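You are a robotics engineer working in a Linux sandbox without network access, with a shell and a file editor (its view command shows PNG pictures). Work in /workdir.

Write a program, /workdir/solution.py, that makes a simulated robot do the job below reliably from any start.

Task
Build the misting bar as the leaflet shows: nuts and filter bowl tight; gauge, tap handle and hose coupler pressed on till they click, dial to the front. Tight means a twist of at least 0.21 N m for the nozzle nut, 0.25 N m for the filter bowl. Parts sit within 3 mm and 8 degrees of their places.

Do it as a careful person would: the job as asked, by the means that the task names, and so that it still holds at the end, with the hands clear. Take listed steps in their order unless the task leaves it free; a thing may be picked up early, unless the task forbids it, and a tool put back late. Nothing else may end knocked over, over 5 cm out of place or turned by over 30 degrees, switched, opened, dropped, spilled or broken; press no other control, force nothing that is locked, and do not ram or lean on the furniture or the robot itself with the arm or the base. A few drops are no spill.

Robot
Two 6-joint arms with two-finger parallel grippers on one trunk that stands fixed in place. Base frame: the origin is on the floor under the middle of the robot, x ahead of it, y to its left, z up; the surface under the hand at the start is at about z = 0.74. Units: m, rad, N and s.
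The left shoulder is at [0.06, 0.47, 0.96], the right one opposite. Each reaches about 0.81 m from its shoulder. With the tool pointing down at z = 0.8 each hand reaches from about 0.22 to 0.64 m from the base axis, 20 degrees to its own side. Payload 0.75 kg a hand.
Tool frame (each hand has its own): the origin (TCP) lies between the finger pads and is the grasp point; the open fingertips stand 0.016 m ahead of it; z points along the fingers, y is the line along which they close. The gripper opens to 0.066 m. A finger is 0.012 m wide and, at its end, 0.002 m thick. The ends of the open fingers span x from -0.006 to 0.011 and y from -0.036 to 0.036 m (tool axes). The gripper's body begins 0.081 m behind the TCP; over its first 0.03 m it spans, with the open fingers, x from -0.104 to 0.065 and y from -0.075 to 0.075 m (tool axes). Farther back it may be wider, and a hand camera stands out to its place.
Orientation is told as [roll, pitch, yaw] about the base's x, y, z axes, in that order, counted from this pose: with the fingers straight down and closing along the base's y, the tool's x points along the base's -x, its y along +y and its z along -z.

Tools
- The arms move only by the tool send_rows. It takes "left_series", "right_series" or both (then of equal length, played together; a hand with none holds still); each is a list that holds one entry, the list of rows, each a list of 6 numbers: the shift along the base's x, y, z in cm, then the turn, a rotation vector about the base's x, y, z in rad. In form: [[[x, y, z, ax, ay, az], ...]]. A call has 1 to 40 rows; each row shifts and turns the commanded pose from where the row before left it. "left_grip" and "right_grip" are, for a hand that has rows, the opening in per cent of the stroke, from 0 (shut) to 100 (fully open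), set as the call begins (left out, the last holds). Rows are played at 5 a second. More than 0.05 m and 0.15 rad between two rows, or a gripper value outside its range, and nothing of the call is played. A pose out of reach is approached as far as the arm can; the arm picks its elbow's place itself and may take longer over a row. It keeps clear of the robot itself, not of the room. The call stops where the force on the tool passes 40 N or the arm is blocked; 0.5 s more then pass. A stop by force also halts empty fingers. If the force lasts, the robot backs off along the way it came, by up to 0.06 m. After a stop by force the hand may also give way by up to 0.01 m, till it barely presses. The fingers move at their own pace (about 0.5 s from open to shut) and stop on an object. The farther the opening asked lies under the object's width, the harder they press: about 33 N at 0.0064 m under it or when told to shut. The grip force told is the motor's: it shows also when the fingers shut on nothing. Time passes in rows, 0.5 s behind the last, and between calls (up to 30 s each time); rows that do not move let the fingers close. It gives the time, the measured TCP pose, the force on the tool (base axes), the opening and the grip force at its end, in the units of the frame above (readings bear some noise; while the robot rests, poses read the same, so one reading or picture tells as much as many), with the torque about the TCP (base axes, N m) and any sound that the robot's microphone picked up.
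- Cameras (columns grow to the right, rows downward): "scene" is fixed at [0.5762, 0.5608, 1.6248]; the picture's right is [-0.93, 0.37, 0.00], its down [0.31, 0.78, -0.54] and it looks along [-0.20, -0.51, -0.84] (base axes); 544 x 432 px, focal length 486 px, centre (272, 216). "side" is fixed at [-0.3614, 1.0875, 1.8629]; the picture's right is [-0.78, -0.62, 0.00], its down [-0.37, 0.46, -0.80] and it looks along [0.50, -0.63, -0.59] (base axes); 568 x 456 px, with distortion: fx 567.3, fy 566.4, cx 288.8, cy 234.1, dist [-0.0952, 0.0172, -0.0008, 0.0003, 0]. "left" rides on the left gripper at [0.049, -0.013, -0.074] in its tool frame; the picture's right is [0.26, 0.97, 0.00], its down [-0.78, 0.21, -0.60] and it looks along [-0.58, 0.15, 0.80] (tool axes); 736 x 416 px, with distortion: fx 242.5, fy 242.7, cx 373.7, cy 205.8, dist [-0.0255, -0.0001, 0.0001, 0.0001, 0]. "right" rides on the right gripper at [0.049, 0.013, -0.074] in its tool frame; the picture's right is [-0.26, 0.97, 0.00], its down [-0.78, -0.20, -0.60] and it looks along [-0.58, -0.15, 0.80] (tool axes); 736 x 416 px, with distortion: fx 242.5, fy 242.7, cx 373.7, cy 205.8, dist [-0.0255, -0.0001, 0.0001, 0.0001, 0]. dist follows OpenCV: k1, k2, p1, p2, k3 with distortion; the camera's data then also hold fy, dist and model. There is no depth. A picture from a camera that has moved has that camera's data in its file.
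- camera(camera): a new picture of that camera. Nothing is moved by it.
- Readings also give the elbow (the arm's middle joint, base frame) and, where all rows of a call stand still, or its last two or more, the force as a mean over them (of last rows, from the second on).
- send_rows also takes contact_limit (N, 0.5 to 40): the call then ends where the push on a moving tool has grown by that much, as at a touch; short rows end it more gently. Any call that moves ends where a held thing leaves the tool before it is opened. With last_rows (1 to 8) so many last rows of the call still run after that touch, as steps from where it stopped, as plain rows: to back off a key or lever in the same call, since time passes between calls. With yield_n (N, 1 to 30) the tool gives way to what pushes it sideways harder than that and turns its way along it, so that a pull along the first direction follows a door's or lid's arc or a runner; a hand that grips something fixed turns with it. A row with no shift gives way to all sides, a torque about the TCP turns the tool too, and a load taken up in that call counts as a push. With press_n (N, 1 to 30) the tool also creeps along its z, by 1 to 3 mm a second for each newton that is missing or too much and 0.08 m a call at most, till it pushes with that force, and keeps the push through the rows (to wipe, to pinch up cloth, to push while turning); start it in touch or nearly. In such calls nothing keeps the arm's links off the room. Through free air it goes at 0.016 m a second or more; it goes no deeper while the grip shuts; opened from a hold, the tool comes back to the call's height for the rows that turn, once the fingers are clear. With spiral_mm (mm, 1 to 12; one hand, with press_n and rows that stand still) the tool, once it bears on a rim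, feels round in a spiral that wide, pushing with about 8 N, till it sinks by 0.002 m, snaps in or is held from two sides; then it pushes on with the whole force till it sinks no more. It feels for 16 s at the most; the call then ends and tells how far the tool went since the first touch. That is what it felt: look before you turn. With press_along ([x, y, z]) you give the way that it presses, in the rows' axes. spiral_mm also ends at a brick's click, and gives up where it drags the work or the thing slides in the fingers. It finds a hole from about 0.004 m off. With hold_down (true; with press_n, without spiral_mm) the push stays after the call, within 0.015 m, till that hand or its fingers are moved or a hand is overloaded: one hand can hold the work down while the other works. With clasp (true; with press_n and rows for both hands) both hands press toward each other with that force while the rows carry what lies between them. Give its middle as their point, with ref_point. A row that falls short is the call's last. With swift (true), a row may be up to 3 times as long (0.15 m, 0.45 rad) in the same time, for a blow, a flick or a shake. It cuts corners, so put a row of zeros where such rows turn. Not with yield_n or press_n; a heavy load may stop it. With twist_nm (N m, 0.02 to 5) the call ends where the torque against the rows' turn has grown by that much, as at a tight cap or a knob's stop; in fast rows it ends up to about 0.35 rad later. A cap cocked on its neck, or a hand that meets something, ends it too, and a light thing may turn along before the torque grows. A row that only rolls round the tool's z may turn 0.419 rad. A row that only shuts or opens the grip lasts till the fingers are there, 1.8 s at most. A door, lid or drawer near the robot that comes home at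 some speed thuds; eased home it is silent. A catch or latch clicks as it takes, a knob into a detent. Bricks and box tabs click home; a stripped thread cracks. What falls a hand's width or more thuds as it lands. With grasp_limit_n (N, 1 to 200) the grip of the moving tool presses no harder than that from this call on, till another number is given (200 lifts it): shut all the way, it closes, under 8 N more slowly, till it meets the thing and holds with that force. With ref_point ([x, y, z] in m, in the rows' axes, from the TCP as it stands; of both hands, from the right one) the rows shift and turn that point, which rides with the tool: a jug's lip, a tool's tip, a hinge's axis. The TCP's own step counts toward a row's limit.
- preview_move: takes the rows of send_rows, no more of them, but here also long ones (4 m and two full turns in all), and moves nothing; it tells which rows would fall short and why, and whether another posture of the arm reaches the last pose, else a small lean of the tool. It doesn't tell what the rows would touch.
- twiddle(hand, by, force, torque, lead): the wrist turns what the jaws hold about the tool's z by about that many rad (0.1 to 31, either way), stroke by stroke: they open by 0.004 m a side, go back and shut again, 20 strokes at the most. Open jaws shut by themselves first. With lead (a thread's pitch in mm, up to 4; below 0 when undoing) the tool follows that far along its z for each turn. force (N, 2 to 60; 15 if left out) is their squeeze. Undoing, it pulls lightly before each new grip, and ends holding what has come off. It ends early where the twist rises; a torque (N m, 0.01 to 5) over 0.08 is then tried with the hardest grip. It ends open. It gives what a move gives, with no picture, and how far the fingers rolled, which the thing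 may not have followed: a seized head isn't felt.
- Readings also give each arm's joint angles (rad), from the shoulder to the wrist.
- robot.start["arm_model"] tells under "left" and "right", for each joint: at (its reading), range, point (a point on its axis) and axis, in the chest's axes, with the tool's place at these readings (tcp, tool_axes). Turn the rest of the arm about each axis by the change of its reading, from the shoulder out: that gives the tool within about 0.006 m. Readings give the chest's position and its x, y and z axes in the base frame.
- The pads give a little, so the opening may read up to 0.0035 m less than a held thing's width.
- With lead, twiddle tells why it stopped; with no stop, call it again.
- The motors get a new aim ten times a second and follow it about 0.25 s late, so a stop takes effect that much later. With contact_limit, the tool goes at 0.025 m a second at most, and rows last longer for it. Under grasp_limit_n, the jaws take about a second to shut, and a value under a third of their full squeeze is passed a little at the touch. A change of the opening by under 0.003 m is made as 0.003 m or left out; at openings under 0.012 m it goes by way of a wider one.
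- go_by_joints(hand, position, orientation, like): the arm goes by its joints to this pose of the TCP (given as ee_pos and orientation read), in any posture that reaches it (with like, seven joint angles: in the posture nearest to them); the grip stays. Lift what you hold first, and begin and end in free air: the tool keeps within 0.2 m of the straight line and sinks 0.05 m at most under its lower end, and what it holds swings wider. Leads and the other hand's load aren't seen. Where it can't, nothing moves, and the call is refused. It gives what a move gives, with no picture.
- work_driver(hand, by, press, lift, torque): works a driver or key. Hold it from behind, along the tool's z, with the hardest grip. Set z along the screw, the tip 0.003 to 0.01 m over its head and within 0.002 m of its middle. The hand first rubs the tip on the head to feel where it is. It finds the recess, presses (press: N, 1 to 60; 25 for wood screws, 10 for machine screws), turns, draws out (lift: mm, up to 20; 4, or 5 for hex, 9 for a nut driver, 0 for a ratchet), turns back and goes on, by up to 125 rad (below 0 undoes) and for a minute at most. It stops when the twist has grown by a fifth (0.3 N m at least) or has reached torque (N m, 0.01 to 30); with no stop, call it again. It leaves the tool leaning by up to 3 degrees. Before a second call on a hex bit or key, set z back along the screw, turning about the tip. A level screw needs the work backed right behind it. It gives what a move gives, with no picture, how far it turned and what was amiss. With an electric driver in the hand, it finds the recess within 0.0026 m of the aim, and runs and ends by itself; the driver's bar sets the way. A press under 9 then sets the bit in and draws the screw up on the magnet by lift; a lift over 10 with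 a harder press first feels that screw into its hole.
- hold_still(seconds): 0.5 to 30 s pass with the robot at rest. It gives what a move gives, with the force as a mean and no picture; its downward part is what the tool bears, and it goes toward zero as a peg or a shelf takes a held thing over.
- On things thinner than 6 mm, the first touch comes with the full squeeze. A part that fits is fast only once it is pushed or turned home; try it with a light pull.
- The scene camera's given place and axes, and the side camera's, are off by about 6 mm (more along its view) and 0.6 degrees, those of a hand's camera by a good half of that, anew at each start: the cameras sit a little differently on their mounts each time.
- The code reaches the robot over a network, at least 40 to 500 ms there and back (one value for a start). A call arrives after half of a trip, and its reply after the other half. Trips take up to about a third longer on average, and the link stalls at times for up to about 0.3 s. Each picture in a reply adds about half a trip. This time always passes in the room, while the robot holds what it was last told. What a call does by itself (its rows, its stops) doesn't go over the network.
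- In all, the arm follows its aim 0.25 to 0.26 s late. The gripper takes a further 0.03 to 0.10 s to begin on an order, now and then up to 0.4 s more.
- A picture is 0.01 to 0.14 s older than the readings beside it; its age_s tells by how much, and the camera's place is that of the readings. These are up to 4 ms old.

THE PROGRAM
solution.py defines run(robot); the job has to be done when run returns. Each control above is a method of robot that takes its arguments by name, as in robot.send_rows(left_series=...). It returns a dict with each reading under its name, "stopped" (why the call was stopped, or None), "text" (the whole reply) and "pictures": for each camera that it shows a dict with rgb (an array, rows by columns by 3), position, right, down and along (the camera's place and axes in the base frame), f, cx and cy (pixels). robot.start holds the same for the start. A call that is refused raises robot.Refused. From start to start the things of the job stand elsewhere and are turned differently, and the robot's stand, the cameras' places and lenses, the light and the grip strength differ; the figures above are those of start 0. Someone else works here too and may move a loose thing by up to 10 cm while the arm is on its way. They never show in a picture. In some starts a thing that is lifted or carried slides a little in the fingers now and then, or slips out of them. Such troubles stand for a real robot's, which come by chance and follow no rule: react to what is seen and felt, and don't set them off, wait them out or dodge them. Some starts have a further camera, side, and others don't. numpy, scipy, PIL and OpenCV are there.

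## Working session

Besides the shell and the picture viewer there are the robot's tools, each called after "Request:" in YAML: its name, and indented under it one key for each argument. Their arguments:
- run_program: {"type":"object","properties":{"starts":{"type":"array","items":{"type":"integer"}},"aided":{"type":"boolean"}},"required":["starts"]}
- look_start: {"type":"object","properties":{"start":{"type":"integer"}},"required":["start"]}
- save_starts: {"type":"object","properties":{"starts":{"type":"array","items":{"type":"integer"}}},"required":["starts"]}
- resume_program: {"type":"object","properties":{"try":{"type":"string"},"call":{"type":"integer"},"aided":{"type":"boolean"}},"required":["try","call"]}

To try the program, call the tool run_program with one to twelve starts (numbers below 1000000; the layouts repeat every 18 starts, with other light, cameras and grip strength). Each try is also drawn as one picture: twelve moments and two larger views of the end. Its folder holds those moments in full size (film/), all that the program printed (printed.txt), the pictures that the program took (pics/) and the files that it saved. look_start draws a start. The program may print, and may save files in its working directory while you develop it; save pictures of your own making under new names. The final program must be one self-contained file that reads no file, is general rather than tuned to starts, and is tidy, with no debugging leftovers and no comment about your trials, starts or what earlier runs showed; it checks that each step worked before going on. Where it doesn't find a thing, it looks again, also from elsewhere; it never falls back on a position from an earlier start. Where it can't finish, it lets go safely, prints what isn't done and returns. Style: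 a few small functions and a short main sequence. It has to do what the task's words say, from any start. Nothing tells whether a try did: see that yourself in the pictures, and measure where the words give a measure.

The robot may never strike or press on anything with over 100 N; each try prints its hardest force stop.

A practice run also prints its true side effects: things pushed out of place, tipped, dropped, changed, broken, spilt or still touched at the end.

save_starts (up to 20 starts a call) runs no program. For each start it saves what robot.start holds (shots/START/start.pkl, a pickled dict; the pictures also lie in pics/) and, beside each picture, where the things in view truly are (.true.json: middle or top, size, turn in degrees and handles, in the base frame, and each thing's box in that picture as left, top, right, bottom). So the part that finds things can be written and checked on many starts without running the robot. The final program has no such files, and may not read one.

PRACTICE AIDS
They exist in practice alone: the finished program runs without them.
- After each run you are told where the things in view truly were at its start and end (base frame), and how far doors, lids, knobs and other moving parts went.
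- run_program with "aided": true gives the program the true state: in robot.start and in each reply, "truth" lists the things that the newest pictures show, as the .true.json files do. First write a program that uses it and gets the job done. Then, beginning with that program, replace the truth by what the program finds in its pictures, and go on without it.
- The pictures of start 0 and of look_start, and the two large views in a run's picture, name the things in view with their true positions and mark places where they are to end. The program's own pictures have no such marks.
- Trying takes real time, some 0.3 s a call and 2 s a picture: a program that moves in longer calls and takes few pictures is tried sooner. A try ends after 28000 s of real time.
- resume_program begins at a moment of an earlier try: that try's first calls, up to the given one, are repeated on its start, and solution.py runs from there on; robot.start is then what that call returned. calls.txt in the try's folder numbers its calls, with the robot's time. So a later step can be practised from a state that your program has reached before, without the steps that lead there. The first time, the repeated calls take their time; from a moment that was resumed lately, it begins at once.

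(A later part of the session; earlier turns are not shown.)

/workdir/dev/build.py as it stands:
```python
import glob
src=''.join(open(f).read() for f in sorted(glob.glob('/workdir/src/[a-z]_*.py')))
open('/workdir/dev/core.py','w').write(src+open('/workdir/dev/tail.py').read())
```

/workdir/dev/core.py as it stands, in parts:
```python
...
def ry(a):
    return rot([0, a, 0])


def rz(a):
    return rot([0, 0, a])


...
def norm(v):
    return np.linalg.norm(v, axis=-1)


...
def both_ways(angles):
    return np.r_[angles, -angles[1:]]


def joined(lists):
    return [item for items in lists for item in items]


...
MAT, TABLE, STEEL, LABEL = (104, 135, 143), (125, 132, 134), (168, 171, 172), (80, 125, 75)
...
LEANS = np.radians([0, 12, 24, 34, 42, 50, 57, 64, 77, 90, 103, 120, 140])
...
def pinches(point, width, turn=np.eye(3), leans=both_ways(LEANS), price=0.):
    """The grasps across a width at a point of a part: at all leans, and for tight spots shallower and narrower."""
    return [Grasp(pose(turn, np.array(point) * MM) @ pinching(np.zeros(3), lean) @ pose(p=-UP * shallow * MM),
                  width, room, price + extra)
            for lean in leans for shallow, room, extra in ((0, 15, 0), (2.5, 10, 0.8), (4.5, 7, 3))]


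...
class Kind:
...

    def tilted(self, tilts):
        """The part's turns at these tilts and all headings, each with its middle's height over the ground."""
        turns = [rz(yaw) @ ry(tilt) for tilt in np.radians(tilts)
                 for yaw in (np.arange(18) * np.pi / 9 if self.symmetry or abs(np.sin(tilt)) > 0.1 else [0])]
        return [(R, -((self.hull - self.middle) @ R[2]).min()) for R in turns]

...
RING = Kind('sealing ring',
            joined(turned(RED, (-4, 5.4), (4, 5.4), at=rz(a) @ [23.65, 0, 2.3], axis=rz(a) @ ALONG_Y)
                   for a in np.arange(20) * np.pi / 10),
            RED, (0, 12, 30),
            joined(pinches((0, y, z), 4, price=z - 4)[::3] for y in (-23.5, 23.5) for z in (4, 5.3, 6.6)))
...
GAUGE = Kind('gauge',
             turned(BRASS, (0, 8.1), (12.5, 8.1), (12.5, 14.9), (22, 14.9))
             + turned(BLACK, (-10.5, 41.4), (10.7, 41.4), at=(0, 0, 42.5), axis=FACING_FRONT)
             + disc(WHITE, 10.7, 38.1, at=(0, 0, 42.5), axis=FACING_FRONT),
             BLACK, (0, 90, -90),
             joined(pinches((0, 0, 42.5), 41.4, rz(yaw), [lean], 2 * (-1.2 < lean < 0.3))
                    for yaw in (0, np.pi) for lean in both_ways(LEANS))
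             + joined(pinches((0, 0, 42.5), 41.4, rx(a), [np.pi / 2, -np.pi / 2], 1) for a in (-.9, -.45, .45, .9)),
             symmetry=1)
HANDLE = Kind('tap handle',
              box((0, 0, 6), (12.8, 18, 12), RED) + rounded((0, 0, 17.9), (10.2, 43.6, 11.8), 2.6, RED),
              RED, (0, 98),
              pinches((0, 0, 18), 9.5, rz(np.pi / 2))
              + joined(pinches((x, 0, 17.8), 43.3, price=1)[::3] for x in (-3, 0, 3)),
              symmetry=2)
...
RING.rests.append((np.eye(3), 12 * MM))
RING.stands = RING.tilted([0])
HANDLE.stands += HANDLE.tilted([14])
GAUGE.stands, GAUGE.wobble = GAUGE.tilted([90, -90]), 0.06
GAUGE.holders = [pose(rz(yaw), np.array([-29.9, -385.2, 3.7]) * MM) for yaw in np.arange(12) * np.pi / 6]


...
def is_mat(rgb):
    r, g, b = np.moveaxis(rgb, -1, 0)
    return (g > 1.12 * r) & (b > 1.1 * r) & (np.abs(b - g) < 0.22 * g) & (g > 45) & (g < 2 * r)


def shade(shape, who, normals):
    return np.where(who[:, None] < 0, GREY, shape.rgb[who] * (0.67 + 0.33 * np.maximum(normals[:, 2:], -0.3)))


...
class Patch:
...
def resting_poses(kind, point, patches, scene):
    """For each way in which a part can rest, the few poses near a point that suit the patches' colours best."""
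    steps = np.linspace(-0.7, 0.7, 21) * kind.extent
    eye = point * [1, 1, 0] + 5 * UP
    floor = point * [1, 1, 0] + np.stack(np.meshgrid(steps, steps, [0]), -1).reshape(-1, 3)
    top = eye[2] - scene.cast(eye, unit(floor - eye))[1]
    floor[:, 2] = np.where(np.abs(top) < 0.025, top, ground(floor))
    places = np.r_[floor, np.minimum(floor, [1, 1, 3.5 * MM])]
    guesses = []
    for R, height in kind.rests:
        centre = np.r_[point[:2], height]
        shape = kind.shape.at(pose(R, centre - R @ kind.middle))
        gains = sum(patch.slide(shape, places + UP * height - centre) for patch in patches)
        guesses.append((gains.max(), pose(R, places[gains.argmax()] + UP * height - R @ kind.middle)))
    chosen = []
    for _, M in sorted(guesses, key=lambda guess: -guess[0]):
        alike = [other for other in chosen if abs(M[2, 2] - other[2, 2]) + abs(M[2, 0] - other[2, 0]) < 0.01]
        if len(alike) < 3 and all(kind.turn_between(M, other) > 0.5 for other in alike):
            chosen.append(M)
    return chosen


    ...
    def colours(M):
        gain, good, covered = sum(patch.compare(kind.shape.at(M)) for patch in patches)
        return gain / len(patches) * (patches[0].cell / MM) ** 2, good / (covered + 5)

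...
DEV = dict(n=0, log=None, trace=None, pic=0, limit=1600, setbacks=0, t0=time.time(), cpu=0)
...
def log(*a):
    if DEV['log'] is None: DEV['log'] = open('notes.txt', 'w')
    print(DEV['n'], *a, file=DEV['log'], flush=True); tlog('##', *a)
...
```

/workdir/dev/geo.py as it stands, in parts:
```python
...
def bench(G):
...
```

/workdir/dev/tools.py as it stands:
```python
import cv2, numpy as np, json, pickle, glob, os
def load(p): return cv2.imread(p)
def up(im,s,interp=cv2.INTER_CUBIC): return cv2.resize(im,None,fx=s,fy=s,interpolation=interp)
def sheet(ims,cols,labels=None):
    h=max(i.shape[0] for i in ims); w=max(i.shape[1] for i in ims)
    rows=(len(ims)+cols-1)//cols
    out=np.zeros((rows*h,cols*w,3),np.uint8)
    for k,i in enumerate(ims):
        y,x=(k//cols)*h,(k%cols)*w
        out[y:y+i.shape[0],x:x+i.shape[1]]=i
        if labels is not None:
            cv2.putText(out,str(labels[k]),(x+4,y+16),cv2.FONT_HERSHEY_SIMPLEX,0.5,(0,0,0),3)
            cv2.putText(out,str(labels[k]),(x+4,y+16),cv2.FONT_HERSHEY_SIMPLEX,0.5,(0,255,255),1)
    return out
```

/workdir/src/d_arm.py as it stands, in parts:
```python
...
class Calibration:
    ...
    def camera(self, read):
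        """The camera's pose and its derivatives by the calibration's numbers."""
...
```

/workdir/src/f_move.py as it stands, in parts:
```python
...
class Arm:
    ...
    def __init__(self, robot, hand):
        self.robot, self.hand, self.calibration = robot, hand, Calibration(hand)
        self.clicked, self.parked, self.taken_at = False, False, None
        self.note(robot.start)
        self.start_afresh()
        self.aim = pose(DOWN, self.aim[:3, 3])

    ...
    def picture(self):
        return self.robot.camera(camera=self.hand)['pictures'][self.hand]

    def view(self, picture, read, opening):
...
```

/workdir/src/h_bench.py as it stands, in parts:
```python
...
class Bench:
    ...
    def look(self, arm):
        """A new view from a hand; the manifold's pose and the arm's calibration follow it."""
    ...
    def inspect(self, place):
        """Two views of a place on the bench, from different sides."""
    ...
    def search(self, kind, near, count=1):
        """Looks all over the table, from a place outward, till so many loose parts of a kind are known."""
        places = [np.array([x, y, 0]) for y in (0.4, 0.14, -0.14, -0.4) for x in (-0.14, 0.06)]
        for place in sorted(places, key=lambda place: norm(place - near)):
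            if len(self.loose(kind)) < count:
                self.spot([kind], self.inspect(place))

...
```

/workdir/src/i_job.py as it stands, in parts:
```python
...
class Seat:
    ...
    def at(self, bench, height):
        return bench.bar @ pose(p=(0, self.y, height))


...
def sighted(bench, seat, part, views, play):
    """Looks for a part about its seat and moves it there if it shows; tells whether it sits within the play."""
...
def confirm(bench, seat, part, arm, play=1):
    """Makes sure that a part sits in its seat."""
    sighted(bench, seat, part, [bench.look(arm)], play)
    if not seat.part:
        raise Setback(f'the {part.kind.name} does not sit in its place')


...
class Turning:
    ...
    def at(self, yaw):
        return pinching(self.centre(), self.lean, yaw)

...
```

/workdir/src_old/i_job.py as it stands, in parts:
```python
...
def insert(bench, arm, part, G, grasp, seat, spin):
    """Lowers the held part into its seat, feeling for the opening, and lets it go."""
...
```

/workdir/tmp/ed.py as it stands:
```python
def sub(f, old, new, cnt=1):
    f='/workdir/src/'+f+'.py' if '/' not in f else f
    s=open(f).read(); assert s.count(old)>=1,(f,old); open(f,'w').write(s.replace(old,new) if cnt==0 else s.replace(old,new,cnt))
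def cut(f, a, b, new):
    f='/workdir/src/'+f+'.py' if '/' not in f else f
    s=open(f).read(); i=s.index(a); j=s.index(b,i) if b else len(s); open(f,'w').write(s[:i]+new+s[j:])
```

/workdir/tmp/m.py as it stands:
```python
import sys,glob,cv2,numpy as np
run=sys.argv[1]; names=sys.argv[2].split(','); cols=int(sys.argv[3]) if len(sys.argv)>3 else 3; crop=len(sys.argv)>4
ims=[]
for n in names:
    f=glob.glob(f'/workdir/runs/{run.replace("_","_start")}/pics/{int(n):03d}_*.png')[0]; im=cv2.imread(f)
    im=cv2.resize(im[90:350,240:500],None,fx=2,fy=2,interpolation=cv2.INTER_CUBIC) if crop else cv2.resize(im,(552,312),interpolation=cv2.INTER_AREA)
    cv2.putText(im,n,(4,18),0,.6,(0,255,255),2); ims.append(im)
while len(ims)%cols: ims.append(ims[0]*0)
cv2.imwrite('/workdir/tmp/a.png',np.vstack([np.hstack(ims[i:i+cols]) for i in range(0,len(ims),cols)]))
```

View /workdir/tmp/a.png

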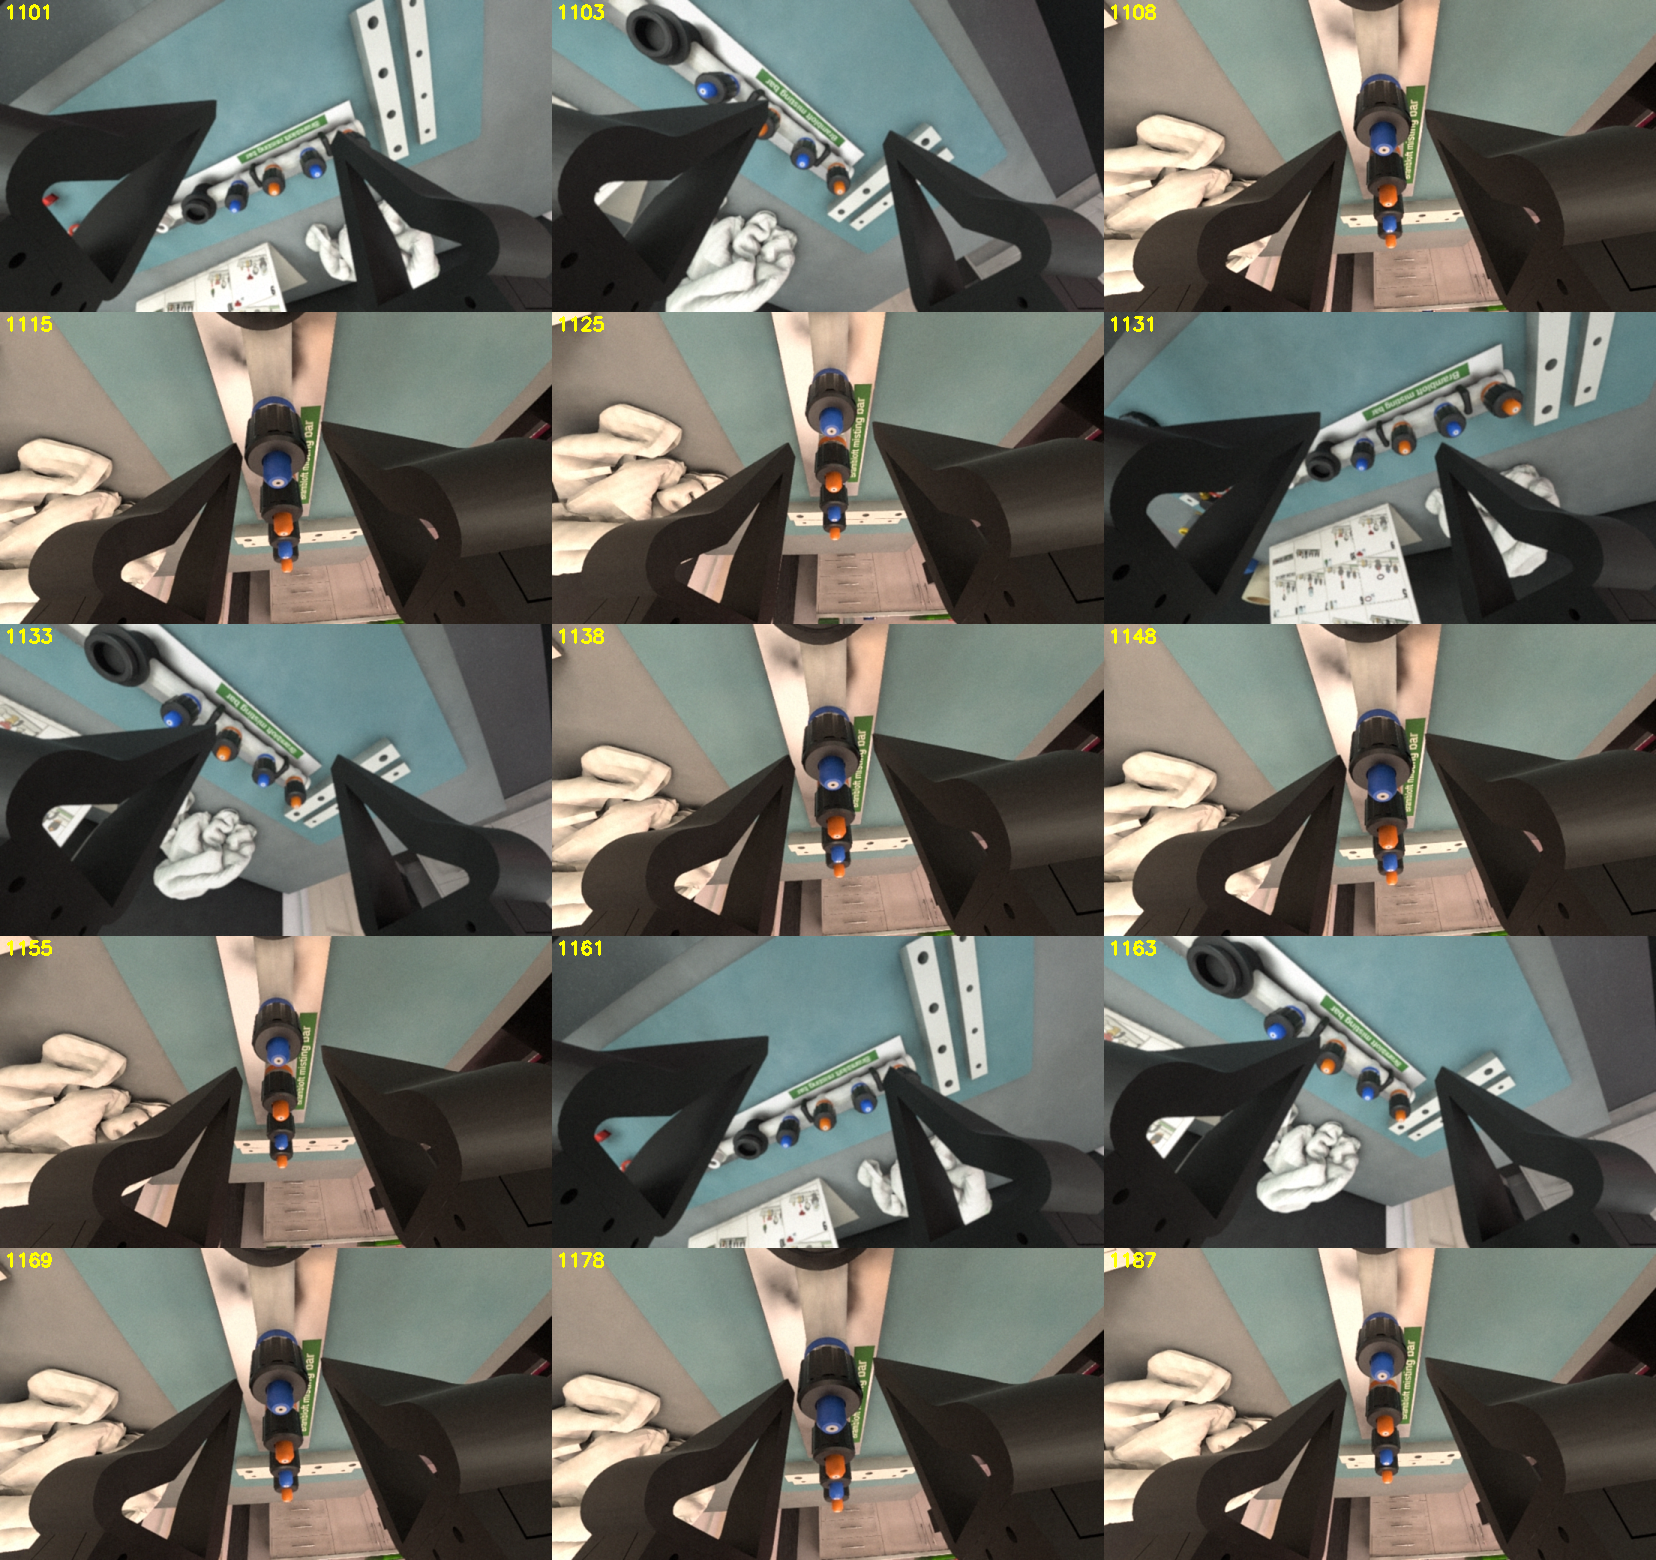

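```bash
cd /workdir/tmp; cat > q5.py <<'E'
import sys; sys.path.insert(0,'/workdir/dev')
from off import *
d='/workdir/runs/032_start92/pics/'
for f in sorted(glob.glob(d+'*.png'),key=lambda f:int(f.split('/')[-1].split('_')[0])):
    n=int(f.split('/')[-1].split('_')[0])
    if n<25 or n>1150:
        rgb=cv2.GaussianBlur(cv2.imread(f)[...,::-1].astype(np.float32),(0,0),.7)[::3,::3]
        m=rgb[is_mat(rgb)]; print(f.split('/')[-1],len(m),np.median(m,0).round() if len(m) else None, rgb[20,40].round(), rgb[30,180].round())
E
python q5.py; python m.py 032_92 3,5,7,9,11,14,16,18,20 3
```

```text
000_scene.png 4476 [107. 141. 146.] [40. 41. 40.] [63. 67. 63.]
000_left.png 6981 [112. 144. 147.] [142. 146. 140.] [110. 120. 121.]
000_right.png 45 [110. 129. 122.] [66. 58. 52.] [116. 131. 121.]
000_side.png 3296 [114. 143. 141.] [ 77.  95. 118.] [82. 81. 73.]
004_right.png 565 [121. 144. 135.] [215. 193. 171.] [124. 134. 126.]
007_right.png 63 [130. 154. 144.] [85. 79. 70.] [177. 154. 136.]
009_right.png 241 [104. 124. 116.] [114. 106.  96.] [255. 237. 216.]
012_right.png 26 [ 85. 111. 123.] [146. 135. 122.] [137. 153. 144.]
015_right.png 81 [127. 150. 142.] [86. 78. 67.] [141. 159. 147.]
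019_left.png 10822 [121. 156. 157.] [120. 153. 153.] [ 97. 107. 100.]
023_left.png 5981 [122. 156. 159.] [176. 172. 160.] [109. 111. 110.]
1155_right.png 4 [113. 133. 125.] [161. 145. 128.] [115. 130. 121.]
1161_left.png 9340 [111. 143. 145.] [92. 97. 95.] [83. 98. 96.]
1163_left.png 8076 [120. 155. 159.] [129. 168. 168.] [119. 152. 157.]
1169_right.png 9 [117. 138. 129.] [159. 144. 132.] [124. 138. 127.]
1178_right.png 13 [119. 139. 131.] [137. 155. 144.] [125. 139. 128.]
1187_right.png 3 [124. 144. 136.] [175. 156. 142.] [127. 146. 134.]Traceback (most recent call last):
  File "/workdir/tmp/m.py", line 5, in <module>
    f=glob.glob(f'/workdir/runs/{run.replace("_","_start")}/pics/{int(n):03d}_*.png')[0]; im=cv2.imread(f)
      ~~~~~~~~~~~~~~~~~~~~~~~~~~~~~~~~~~~~~~~~~~~~~~~~~~~~~~~~~~~~~~~~~~~~~~~~~~~~~~~^^^
IndexError: list index out of range
```

View /workdir/tmp/a.png

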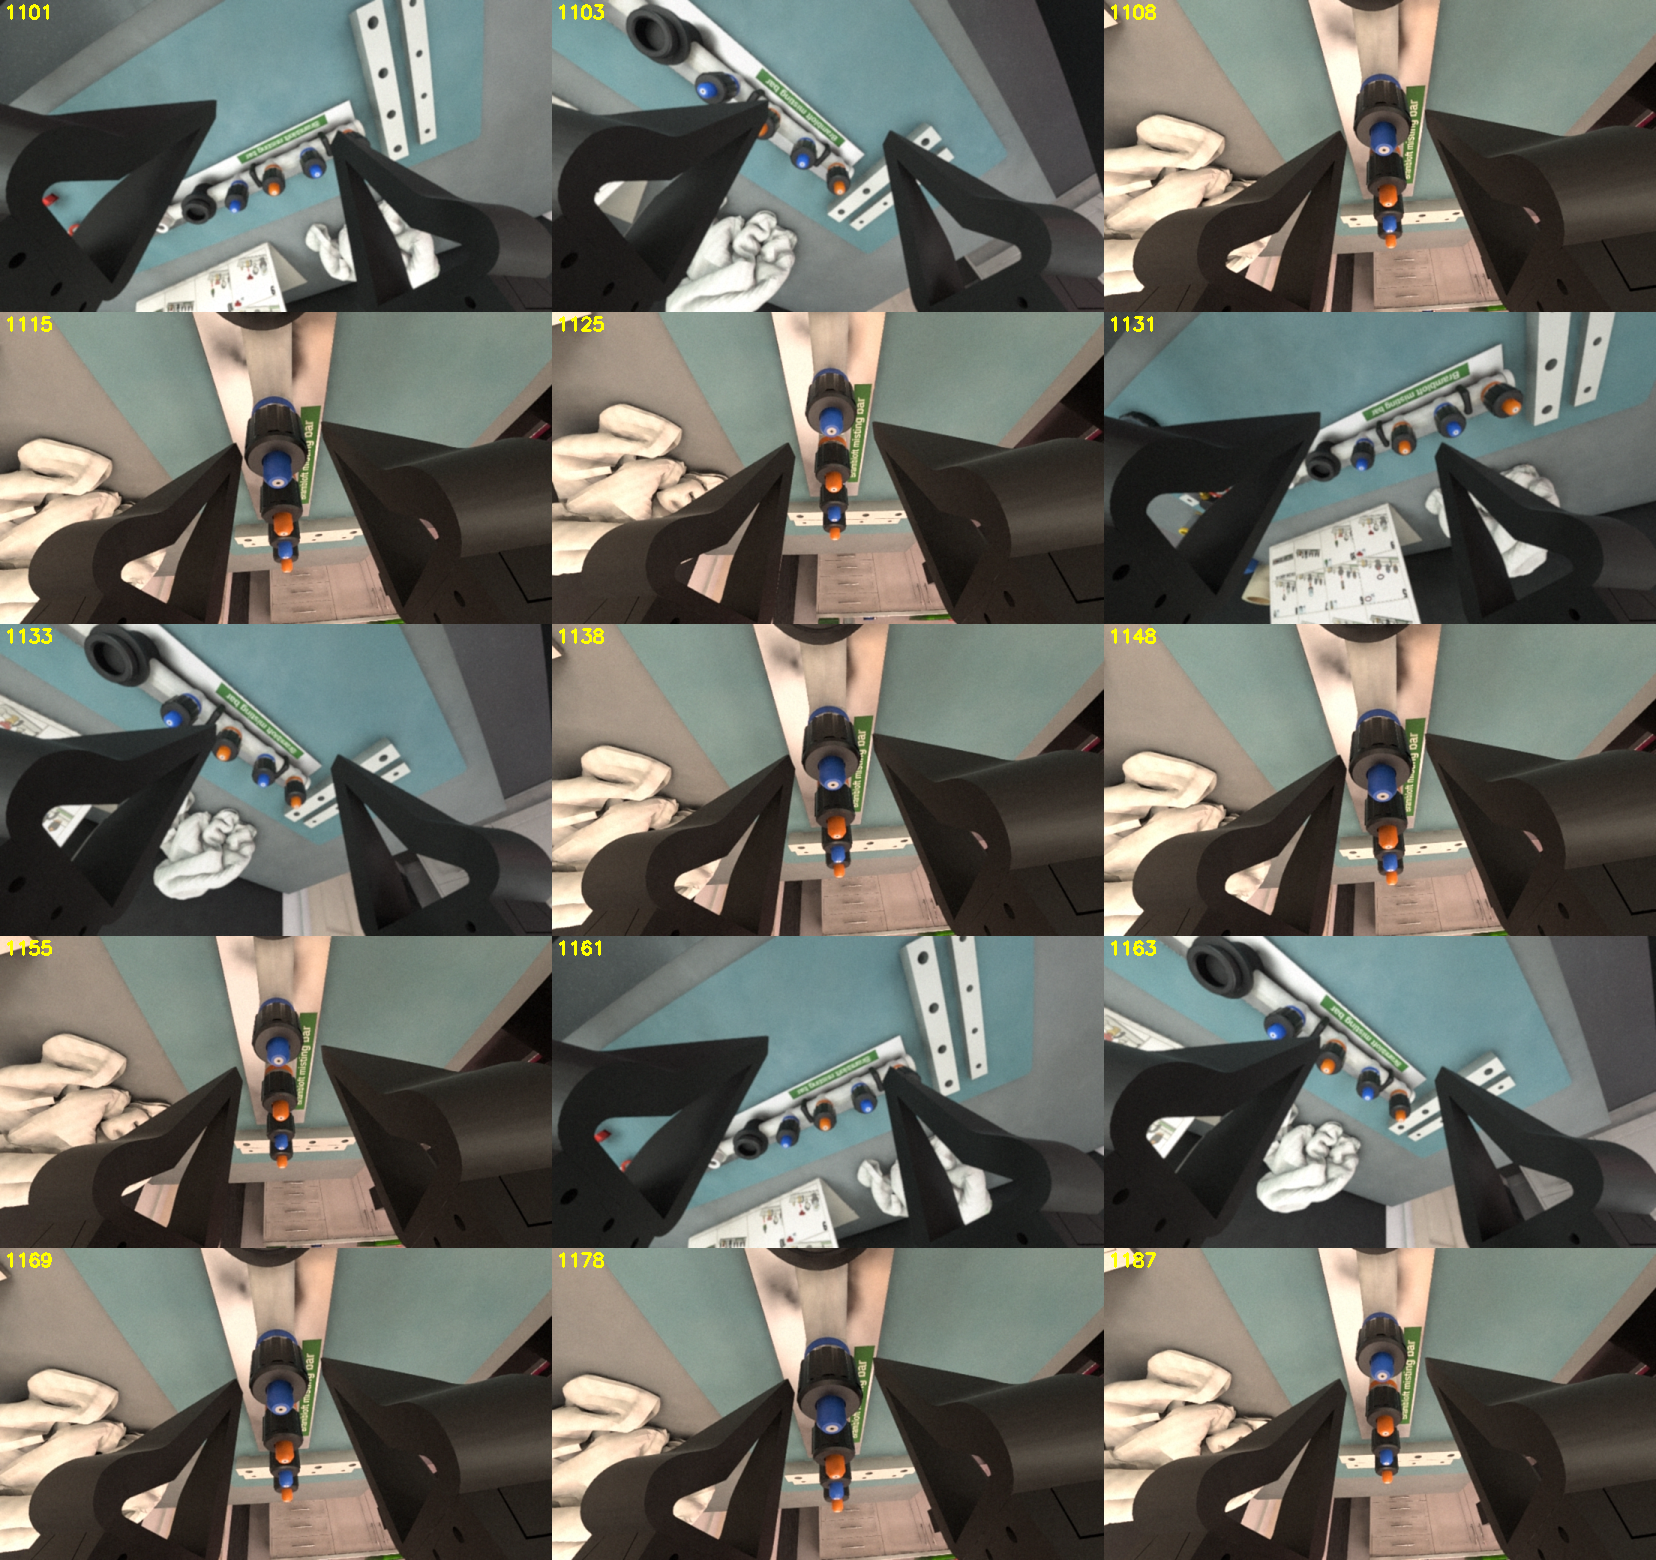

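Request:
save_starts:
  starts: [1000,1001,1002,1003,1004,1005,1006,1007,1008,1009,1010,1011,1012,1013,1014,1015,1016,1017,1018,1019]

```text
shots/1000: start.pkl, pics/000_scene.true.json, pics/000_right.true.json, pics/000_left.true.json, pics/000_side.true.json
shots/1001: start.pkl, pics/000_scene.true.json, pics/000_right.true.json, pics/000_left.true.json, pics/000_side.true.json
shots/1002: start.pkl, pics/000_scene.true.json, pics/000_right.true.json, pics/000_left.true.json, pics/000_side.true.json
shots/1003: start.pkl, pics/000_scene.true.json, pics/000_right.true.json, pics/000_left.true.json, pics/000_side.true.json
shots/1004: start.pkl, pics/000_scene.true.json, pics/000_right.true.json, pics/000_left.true.json, pics/000_side.true.json
shots/1005: start.pkl, pics/000_scene.true.json, pics/000_right.true.json, pics/000_left.true.json, pics/000_side.true.json
shots/1006: start.pkl, pics/000_scene.true.json, pics/000_right.true.json, pics/000_left.true.json, pics/000_side.true.json
shots/1007: start.pkl, pics/000_scene.true.json, pics/000_right.true.json, pics/000_left.true.json, pics/000_side.true.json
shots/1008: start.pkl, pics/000_scene.true.json, pics/000_right.true.json, pics/000_left.true.json, pics/000_side.true.json
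shots/1009: start.pkl, pics/000_scene.true.json, pics/000_right.true.json, pics/000_left.true.json, pics/000_side.true.json
shots/1010: start.pkl, pics/000_scene.true.json, pics/000_right.true.json, pics/000_left.true.json, pics/000_side.true.json
shots/1011: start.pkl, pics/000_scene.true.json, pics/000_right.true.json, pics/000_left.true.json, pics/000_side.true.json
shots/1012: start.pkl, pics/000_scene.true.json, pics/000_right.true.json, pics/000_left.true.json, pics/000_side.true.json
shots/1013: start.pkl, pics/000_scene.true.json, pics/000_right.true.json, pics/000_left.true.json, pics/000_side.true.json
shots/1014: start.pkl, pics/000_scene.true.json, pics/000_right.true.json, pics/000_left.true.json, pics/000_side.true.json
shots/1015: start.pkl, pics/000_scene.true.json, pics/000_right.true.json, pics/000_left.true.json, pics/000_side.true.json
shots/1016: start.pkl, pics/000_scene.true.json, pics/000_right.true.json, pics/000_left.true.json, pics/000_side.true.json
shots/1017: start.pkl, pics/000_scene.true.json, pics/000_right.true.json, pics/000_left.true.json, pics/000_side.true.json
shots/1018: start.pkl, pics/000_scene.true.json, pics/000_right.true.json, pics/000_left.true.json, pics/000_side.true.json
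shots/1019: start.pkl, pics/000_scene.true.json, pics/000_right.true.json, pics/000_left.true.json, pics/000_side.true.json
```

Request:
save_starts:
  starts: [1020,1021,1022,1023,1024,1025,1026,1027,1028,1029,1030,1031,1032,1033,1034,1035,1036,1037,1038,1039]

```text
shots/1020: start.pkl, pics/000_scene.true.json, pics/000_right.true.json, pics/000_left.true.json, pics/000_side.true.json
shots/1021: start.pkl, pics/000_scene.true.json, pics/000_right.true.json, pics/000_left.true.json, pics/000_side.true.json
shots/1022: start.pkl, pics/000_scene.true.json, pics/000_right.true.json, pics/000_left.true.json, pics/000_side.true.json
shots/1023: start.pkl, pics/000_scene.true.json, pics/000_right.true.json, pics/000_left.true.json, pics/000_side.true.json
shots/1024: start.pkl, pics/000_scene.true.json, pics/000_right.true.json, pics/000_left.true.json, pics/000_side.true.json
shots/1025: start.pkl, pics/000_scene.true.json, pics/000_right.true.json, pics/000_left.true.json, pics/000_side.true.json
shots/1026: start.pkl, pics/000_scene.true.json, pics/000_right.true.json, pics/000_left.true.json, pics/000_side.true.json
shots/1027: start.pkl, pics/000_scene.true.json, pics/000_right.true.json, pics/000_left.true.json, pics/000_side.true.json
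shots/1028: start.pkl, pics/000_scene.true.json, pics/000_right.true.json, pics/000_left.true.json, pics/000_side.true.json
shots/1029: start.pkl, pics/000_scene.true.json, pics/000_right.true.json, pics/000_left.true.json, pics/000_side.true.json
shots/1030: start.pkl, pics/000_scene.true.json, pics/000_right.true.json, pics/000_left.true.json, pics/000_side.true.json
shots/1031: start.pkl, pics/000_scene.true.json, pics/000_right.true.json, pics/000_left.true.json, pics/000_side.true.json
shots/1032: start.pkl, pics/000_scene.true.json, pics/000_right.true.json, pics/000_left.true.json, pics/000_side.true.json
shots/1033: start.pkl, pics/000_scene.true.json, pics/000_right.true.json, pics/000_left.true.json, pics/000_side.true.json
shots/1034: start.pkl, pics/000_scene.true.json, pics/000_right.true.json, pics/000_left.true.json, pics/000_side.true.json
shots/1035: start.pkl, pics/000_scene.true.json, pics/000_right.true.json, pics/000_left.true.json, pics/000_side.true.json
shots/1036: start.pkl, pics/000_scene.true.json, pics/000_right.true.json, pics/000_left.true.json, pics/000_side.true.json
shots/1037: start.pkl, pics/000_scene.true.json, pics/000_right.true.json, pics/000_left.true.json, pics/000_side.true.json
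shots/1038: start.pkl, pics/000_scene.true.json, pics/000_right.true.json, pics/000_left.true.json, pics/000_side.true.json
shots/1039: start.pkl, pics/000_scene.true.json, pics/000_right.true.json, pics/000_left.true.json, pics/000_side.true.json
```

Request:
save_starts:
  starts: [1040,1041,1042,1043,1044,1045,1046,1047,1048,1049,1050,1051,1052,1053,1054,1055,1056,1057,1058,1059]

```text
shots/1040: start.pkl, pics/000_scene.true.json, pics/000_right.true.json, pics/000_left.true.json, pics/000_side.true.json
shots/1041: start.pkl, pics/000_scene.true.json, pics/000_right.true.json, pics/000_left.true.json, pics/000_side.true.json
shots/1042: start.pkl, pics/000_scene.true.json, pics/000_right.true.json, pics/000_left.true.json, pics/000_side.true.json
shots/1043: start.pkl, pics/000_scene.true.json, pics/000_right.true.json, pics/000_left.true.json, pics/000_side.true.json
shots/1044: start.pkl, pics/000_scene.true.json, pics/000_right.true.json, pics/000_left.true.json, pics/000_side.true.json
shots/1045: start.pkl, pics/000_scene.true.json, pics/000_right.true.json, pics/000_left.true.json, pics/000_side.true.json
shots/1046: start.pkl, pics/000_scene.true.json, pics/000_right.true.json, pics/000_left.true.json, pics/000_side.true.json
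shots/1047: start.pkl, pics/000_scene.true.json, pics/000_right.true.json, pics/000_left.true.json, pics/000_side.true.json
shots/1048: start.pkl, pics/000_scene.true.json, pics/000_right.true.json, pics/000_left.true.json, pics/000_side.true.json
shots/1049: start.pkl, pics/000_scene.true.json, pics/000_right.true.json, pics/000_left.true.json, pics/000_side.true.json
shots/1050: start.pkl, pics/000_scene.true.json, pics/000_right.true.json, pics/000_left.true.json, pics/000_side.true.json
shots/1051: start.pkl, pics/000_scene.true.json, pics/000_right.true.json, pics/000_left.true.json, pics/000_side.true.json
shots/1052: start.pkl, pics/000_scene.true.json, pics/000_right.true.json, pics/000_left.true.json, pics/000_side.true.json
shots/1053: start.pkl, pics/000_scene.true.json, pics/000_right.true.json, pics/000_left.true.json, pics/000_side.true.json
shots/1054: start.pkl, pics/000_scene.true.json, pics/000_right.true.json, pics/000_left.true.json, pics/000_side.true.json
shots/1055: start.pkl, pics/000_scene.true.json, pics/000_right.true.json, pics/000_left.true.json, pics/000_side.true.json
shots/1056: start.pkl, pics/000_scene.true.json, pics/000_right.true.json, pics/000_left.true.json, pics/000_side.true.json
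shots/1057: start.pkl, pics/000_scene.true.json, pics/000_right.true.json, pics/000_left.true.json, pics/000_side.true.json
shots/1058: start.pkl, pics/000_scene.true.json, pics/000_right.true.json, pics/000_left.true.json, pics/000_side.true.json
shots/1059: start.pkl, pics/000_scene.true.json, pics/000_right.true.json, pics/000_left.true.json, pics/000_side.true.json
```

```bash
cd /workdir/tmp; cat > q6.py <<'E'
import sys; sys.path.insert(0,'/workdir/dev')
from off import *
import re
def tint(rgb): return np.log(rgb[...,::2]/rgb[...,1:2])
def colour_cast(rgb):
    rgb=cv2.GaussianBlur(np.asarray(rgb,np.float32),(0,0),2)[::3,::3].reshape(-1,3)
    rgb=rgb[(rgb.min(1)>40)&(rgb.max(1)<245)]
    H=np.histogram2d(*tint(rgb).T,121,[[-.605,.605]]*2)[0]; H=cv2.GaussianBlur(H,(0,0),2)
    shifts=np.array(list(product(range(-25,26),repeat=2)))
    score=np.prod([H[tuple((shifts+np.round(tint(np.array(c,float))*100).astype(int)+60).T)] for c in (MAT,TABLE)],0)
    r,b=shifts[score.argmax()]/100
    return np.exp([r,0,b]),score.max()**.5
F={}
for f in glob.glob('/workdir/shots/*/pics/000_[lr]*.png')+glob.glob('/workdir/runs/0[23]*/pics/000_[lr]*.png'):
    F[int(re.search(r'(\d+)/pics',f)[1]),f.split('_')[-1][:-4]]=f
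rows=[]
for k,f in sorted(F.items()):
    rgb=cv2.imread(f)[...,::-1].astype(np.float32); c,s=colour_cast(rgb); x=cv2.GaussianBlur(rgb/c.astype(np.float32),(0,0),.7)[::3,::3]; m=x[is_mat(x)]
    g=cv2.cvtColor(rgb,cv2.COLOR_RGB2GRAY); mm=cv2.erode(is_mat(cv2.GaussianBlur(rgb/c.astype(np.float32),(0,0),1.5)).astype(np.uint8),np.ones((9,9),np.uint8))>0
    noise=1.48*np.median(np.abs(g-cv2.GaussianBlur(g,(0,0),2))[mm]) if mm.any() else 0
    e=np.hypot(cv2.Sobel(g,5,1,0),cv2.Sobel(g,5,0,1)); gb=cv2.GaussianBlur(g,(0,0),1.5); eb=np.hypot(cv2.Sobel(gb,5,1,0),cv2.Sobel(gb,5,0,1)); top=eb>np.percentile(eb,99)
    rows.append((k,*np.log(c[::2]),s,len(m),np.median(m,0)[1],noise,np.median(e[top]/eb[top]),*(tint(np.median(m,0))-tint(np.array(MAT,float)))))
A=np.array([r[1:] for r in rows]); print(len(A)); np.set_printoptions(suppress=True,linewidth=150)
print('r b score count green noise sharp dr db'); print(np.percentile(A,[0,2,10,50,90,98,100],axis=0).round(2))
for j,name in (0,'r'),(1,'b'),(3,'count'),(4,'green'),(5,'noise'),(6,'sharp'):
    o=np.argsort(A[:,j]); print(name,[(rows[i][0][0],rows[i][0][1][0],round(float(A[i,j]),2)) for i in np.r_[o[:4],o[-4:]]])
E
python q6.py
```

```text
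260
r b score count green noise sharp dr db
[[   -0.07    -0.18    51.25  1211.     114.06     0.7      1.43    -0.04    -0.01]
 [   -0.05    -0.13   121.73  4162.26   125.18     0.74     1.46    -0.03    -0.01]
 [   -0.01    -0.09   138.98  5500.8    131.21     0.87     1.54    -0.02    -0.  ]
 [    0.04    -0.05   168.65  7206.     148.92     1.31     1.74    -0.01     0.  ]
 [    0.09    -0.01   198.5   9717.1    169.08     2.1      1.95     0.01     0.01]
 [    0.13     0.01   219.58 10435.06   189.79     2.35     2.       0.02     0.01]
 [    0.16     0.05   240.01 12385.     202.19     2.44     2.07     0.03     0.02]]
r [(1010, 'r', -0.07), (1028, 'r', -0.06), (2, 'r', -0.06), (1013, 'r', -0.05), (1051, 'l', 0.15), (1018, 'l', 0.15), (1030, 'l', 0.15), (1006, 'l', 0.16)]
b [(1006, 'l', -0.18), (1030, 'l', -0.14), (1006, 'r', -0.14), (92, 'r', -0.14), (87, 'l', 0.02), (1003, 'l', 0.02), (1052, 'l', 0.03), (1034, 'l', 0.05)]
count [(38, 'l', 1211.0), (15, 'l', 1266.0), (1026, 'l', 1363.0), (58, 'l', 3612.0), (1002, 'r', 10692.0), (58, 'r', 10709.0), (45, 'r', 10812.0), (13, 'r', 12385.0)]
green [(1055, 'l', 114.06), (1048, 'l', 122.11), (70, 'l', 123.88), (1007, 'r', 124.54), (87, 'l', 193.07), (95, 'l', 194.36), (98, 'l', 199.84), (1038, 'l', 202.19)]
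noise [(62, 'r', 0.7), (1027, 'r', 0.71), (24, 'r', 0.73), (66, 'l', 0.73), (101, 'l', 2.38), (17, 'r', 2.39), (1026, 'l', 2.4), (38, 'l', 2.44)]
sharp [(1003, 'l', 1.43), (1044, 'r', 1.45), (60, 'r', 1.45), (5, 'r', 1.45), (1059, 'l', 2.0), (1012, 'r', 2.01), (1031, 'r', 2.01), (45, 'l', 2.07)]
```

```bash
cd /workdir; cat mk.py; sed -n 36,120p dev/tail.py; sed -n '/^def prepare/,$p' src/i_job.py; sed -n 975,1000p runs/032_start90/calls.txt | tr '\n' ';'
```

```text
"""mk.py final | mk.py dev [steps] [resume RUN K] [go]"""
import sys,glob,pickle,re
src=''.join(open(f).read() for f in sorted(glob.glob('/workdir/src/[a-z]_*.py')))
a=sys.argv[1:]
if a[0]=='final':
    out=''.join(l for l in src.splitlines(True) if not l.rstrip().endswith('# DEV'))
else:
    steps=eval(a[1]) if len(a)>1 and a[1][0] in '[(r' and a[1]!='resume' else range(18); res=None
    if 'resume' in a:
        i=a.index('resume'); res=glob.glob(f'/workdir/runs/{a[i+1]}*/state_{int(a[i+2]):02d}.pkl')[0]
        print('resume',res.split('/')[-2],'call',pickle.load(open(res,'rb'))['n'])
    out=src+open('/workdir/dev/tail.py').read()+f'\nSTEPS={list(steps)}\nRESUME={res!r}\nGO_ON={"go" in a}\nAGAIN={"again" in a}\nSETBACKS={([int(x[2:]) for x in a if x.startswith("s=")]+[3])[0]}\n'
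open('/workdir/solution.py','w').write(out); compile(out,'solution.py','exec'); print(len(out.splitlines()),'lines')
def parts_of(bench): return [(p.kind.name, p.pose, p.fitted) for p in bench.parts]
def setback(trouble):
    log('SETBACK', trouble); DEV['setbacks'] += 1
    if DEV['setbacks'] > SETBACKS: raise Abort('setbacks')
class Counted:
    def __init__(s, robot): s._r = robot; s.start = robot.start; s.Refused = robot.Refused
    def __getattr__(s, name):
        f = getattr(s._r, name)
        def g(**kw):
            if DEV['n'] > DEV['limit']: raise Abort('call limit')
            r = f(**kw); DEV['n'] += 1
            for p in r.get('pictures', {}).values(): p['call'] = DEV['n']
            if name == 'camera': cv2.imwrite('p%04d.png' % DEV['n'], np.asarray(r['pictures'][kw['camera']]['rgb'])[..., ::-1], [cv2.IMWRITE_PNG_COMPRESSION, 1])
            return r
        return g
KINDS = {k.name: k for k in (STRAINER, *NOZZLES.values(), NUT, RING, SCREEN, BOWL, GAUGE, HANDLE, COUPLER)}
def store(bench, k):
    pickle.dump(dict(k=k, n=DEV['n'], bar=bench.bar, bands=bench.bands, parts=[(p.kind.name, p.pose, p.fitted) for p in bench.parts],
                     arms=[({a: v for a, v in vars(arm).items() if a not in ('robot', 'reply', 'calibration')}, vars(arm.calibration)) for arm in bench.arms]), open('state_%02d.pkl' % k, 'wb'))
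def restore(robot, file):
    d = pickle.load(open(file, 'rb')); bench = Bench(robot); bench.bar, bench.bands = d['bar'], d['bands']; DEV['n'] = d['n']; DEV['limit'] += d['n']
    for name, M, fitted in d['parts']:
        bench.parts.append(Part(KINDS[name], M)); bench.parts[-1].fitted = fitted
    for arm, (a, c) in zip(bench.arms, d['arms']): vars(arm).update(a); vars(arm.calibration).update(c)
    return bench, d['k']
def run(robot):
    robot = Counted(robot)
    try:
        bench, k0 = restore(robot, RESUME) if RESUME else (Bench(robot), 0)
        if not RESUME: persist(partial(prepare, bench), 3)
        log('bands', [NOZZLES[b].name for b in bench.bands], 'cpu %.0f' % time.process_time())
        ok = True
        for k, seat in enumerate(leaflet(bench.bands)):
            if k in STEPS and (k >= k0 or AGAIN):
                store(bench, k); log('== STEP', k, seat.kind.name, 'real %.0f cpu %.0f' % (time.time() - DEV['t0'], time.process_time()))
                if not persist(partial(fit, bench, seat), 14):
                    log('FAILED', k); print('FAILED', k, seat.kind.name); ok = False
                    if not GO_ON: break
        store(bench, 18)
        persist(partial(finish, bench), 3)
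        log('END', ok, 'real %.0f cpu %.0f' % (time.time() - DEV['t0'], time.process_time()))
    except Abort as e:
        log('ABORT', e, 'real %.0f cpu %.0f' % (time.time() - DEV['t0'], time.process_time())); print('ABORT', e)
    except Exception:
        log('CRASH', traceback.format_exc()); raise
def prepare(bench):
    """Calibrates both arms, reads the bands and finds the loose parts; returns the steps."""
    views = bench.survey(bench.arms[1]) + bench.survey(bench.arms[0])
    [dump('survey', v, share=v.share) for v in views]  # DEV
    bench.bands = [bench.read_band(y, views) for y in OUTLET_Y]
    steps = leaflet(bench.bands)
    needed = Counter(seat.kind for seat in steps)
    for _ in range(2):
        bench.spot(needed, views)
    for kind, seat in {seat.kind: seat for seat in steps}.items():
        bench.search(kind, np.array([0, np.sign(seat.y), 0]), needed[kind])
    return steps


def finish(bench):
    """Gets both hands empty and clear."""
    for arm in bench.arms:
        if not arm.parked:
            free_hand(arm)
            arm.park()
    return True


def run(robot):
    bench = Bench(robot)
    steps = persist(partial(prepare, bench), 3)
    while steps and persist(partial(fit, bench, steps[0]), 14):
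        steps.pop(0)
    persist(partial(finish, bench), 3)
    if steps == []:
        print('The misting bar is built.')
    else:
        print('Not done: ' + (', '.join(seat.kind.name for seat in steps) if steps else 'the whole job'))
975 1626.5 s send_rows;976 1628.1 s send_rows;977 1628.2 s camera;978 1629.5 s send_rows;979 1630.9 s send_rows;980 1632.5 s send_rows;981 1636.5 s send_rows;982 1636.6 s camera;983 1640.6 s send_rows;984 1640.7 s camera;985 1648.7 s send_rows;986 1648.8 s camera;987 1652.7 s send_rows;988 1652.8 s camera;989 1657.4 s send_rows;990 1657.5 s camera;991 1661.6 s send_rows;992 1661.7 s camera;993 1666.6 s send_rows;994 1666.7 s camera;995 1670.6 s send_rows;996 1670.7 s camera;997 1674.9 s send_rows;998 1675.0 s camera;999 1678.9 s send_rows;1000 1679.0 s camera;
```

```bash
cd /workdir/tmp; python - <<'E'
from ed import *
sub('c_vision','''def shade(shape, who, normals):''','''def colour_cast(rgb):
    """A camera's gain for each colour: that under which the most pixels have the mat's and the table's tints."""
    def tint(colours):
        return np.clip(np.round(100 * np.log(colours[:, ::2] / colours[:, 1:2])), -60, 60).astype(int) + 60

    pixels = cv2.GaussianBlur(np.asarray(rgb, np.float32), (0, 0), 2)[::3, ::3].reshape(-1, 3)
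    counts = np.zeros((121, 121))
    np.add.at(counts, tuple(tint(pixels[(pixels.min(1) > 40) & (pixels.max(1) < 245)]).T), 1)
    counts, shifts = cv2.GaussianBlur(counts, (0, 0), 2), np.array(list(product(range(-25, 26), repeat=2)))
    mat, table_top = (counts[tuple((due + shifts).T)] for due in tint(np.array([MAT, TABLE])))
    return np.exp(np.insert(shifts[(mat * table_top).argmax()], 1, 0) / 100)


def shade(shape, who, normals):''')
sub('f_move',"""        self.clicked, self.parked, self.taken_at = False, False, None
""","""        self.clicked, self.parked, self.taken_at = False, False, None
        self.cast = colour_cast(robot.start['pictures'][hand]['rgb'])
""")
sub('f_move',"""        return self.robot.camera(camera=self.hand)['pictures'][self.hand]
""","""        picture = self.robot.camera(camera=self.hand)['pictures'][self.hand]
        return dict(picture, rgb=picture['rgb'] / self.cast)
""")
sub('i_job','''    """Makes sure that a part sits in its seat."""
    sighted(bench, seat, part, [bench.look(arm)], play)
''','''    """Makes sure that a part sits in its seat, in doubt by looking again from elsewhere."""
    sighted(bench, seat, part, [bench.look(arm)], play)
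    if not seat.part:
        log('SECOND LOOK')  # DEV
        sighted(bench, seat, part, bench.inspect(seat.at(bench, seat.rest)[:3, 3]), play)
''')
sub('b_parts',"def tilted(self, tilts):","def tilted(self, tilts, about=ry):")
sub('b_parts',"rz(yaw) @ ry(tilt) for tilt in np.radians(tilts)","rz(yaw) @ about(tilt) for tilt in np.radians(tilts)")
sub('b_parts',"for a in (-.9, -.45, .45, .9)),\n","""for a in (-.9, -.45, .45, .9))
             + joined(pinches((0, 0, 42.5), 21.2, rz(yaw), both_ways(LEANS[:10]), 3)[::3]
                      for yaw in (np.pi / 2, -np.pi / 2)),
""")
sub('b_parts',"RING.stands = RING.tilted([0])\nHANDLE.stands += HANDLE.tilted([14])\n","""RING.stands = RING.tilted([0])
HANDLE.rests += HANDLE.tilted([43, 180], rx)
HANDLE.stands += HANDLE.tilted([14])
GAUGE.rests += GAUGE.tilted([66, -66], rx)
""")
sub('e_find',"if abs(M[2, 2] - other[2, 2]) + abs(M[2, 0] - other[2, 0]) < 0.01]","if norm(M[2, :3] - other[2, :3]) < 0.01]")
E
grep -n "arm.travel(over(0.012))" ../src/i_job.py; python - <<'E'
import sys; sys.path.insert(0,'/workdir/dev')
from off import *
for f in '/workdir/shots/1006/pics/000_left.png','/workdir/runs/032_start92/pics/000_right.png': print(np.log(colour_cast(cv2.imread(f)[...,::-1])))
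E
```

```text
90:    arm.travel(over(0.012))
96:            arm.travel(over(0.012))
[ 0.16  0.   -0.18]
[ 0.15  0.   -0.14]
```

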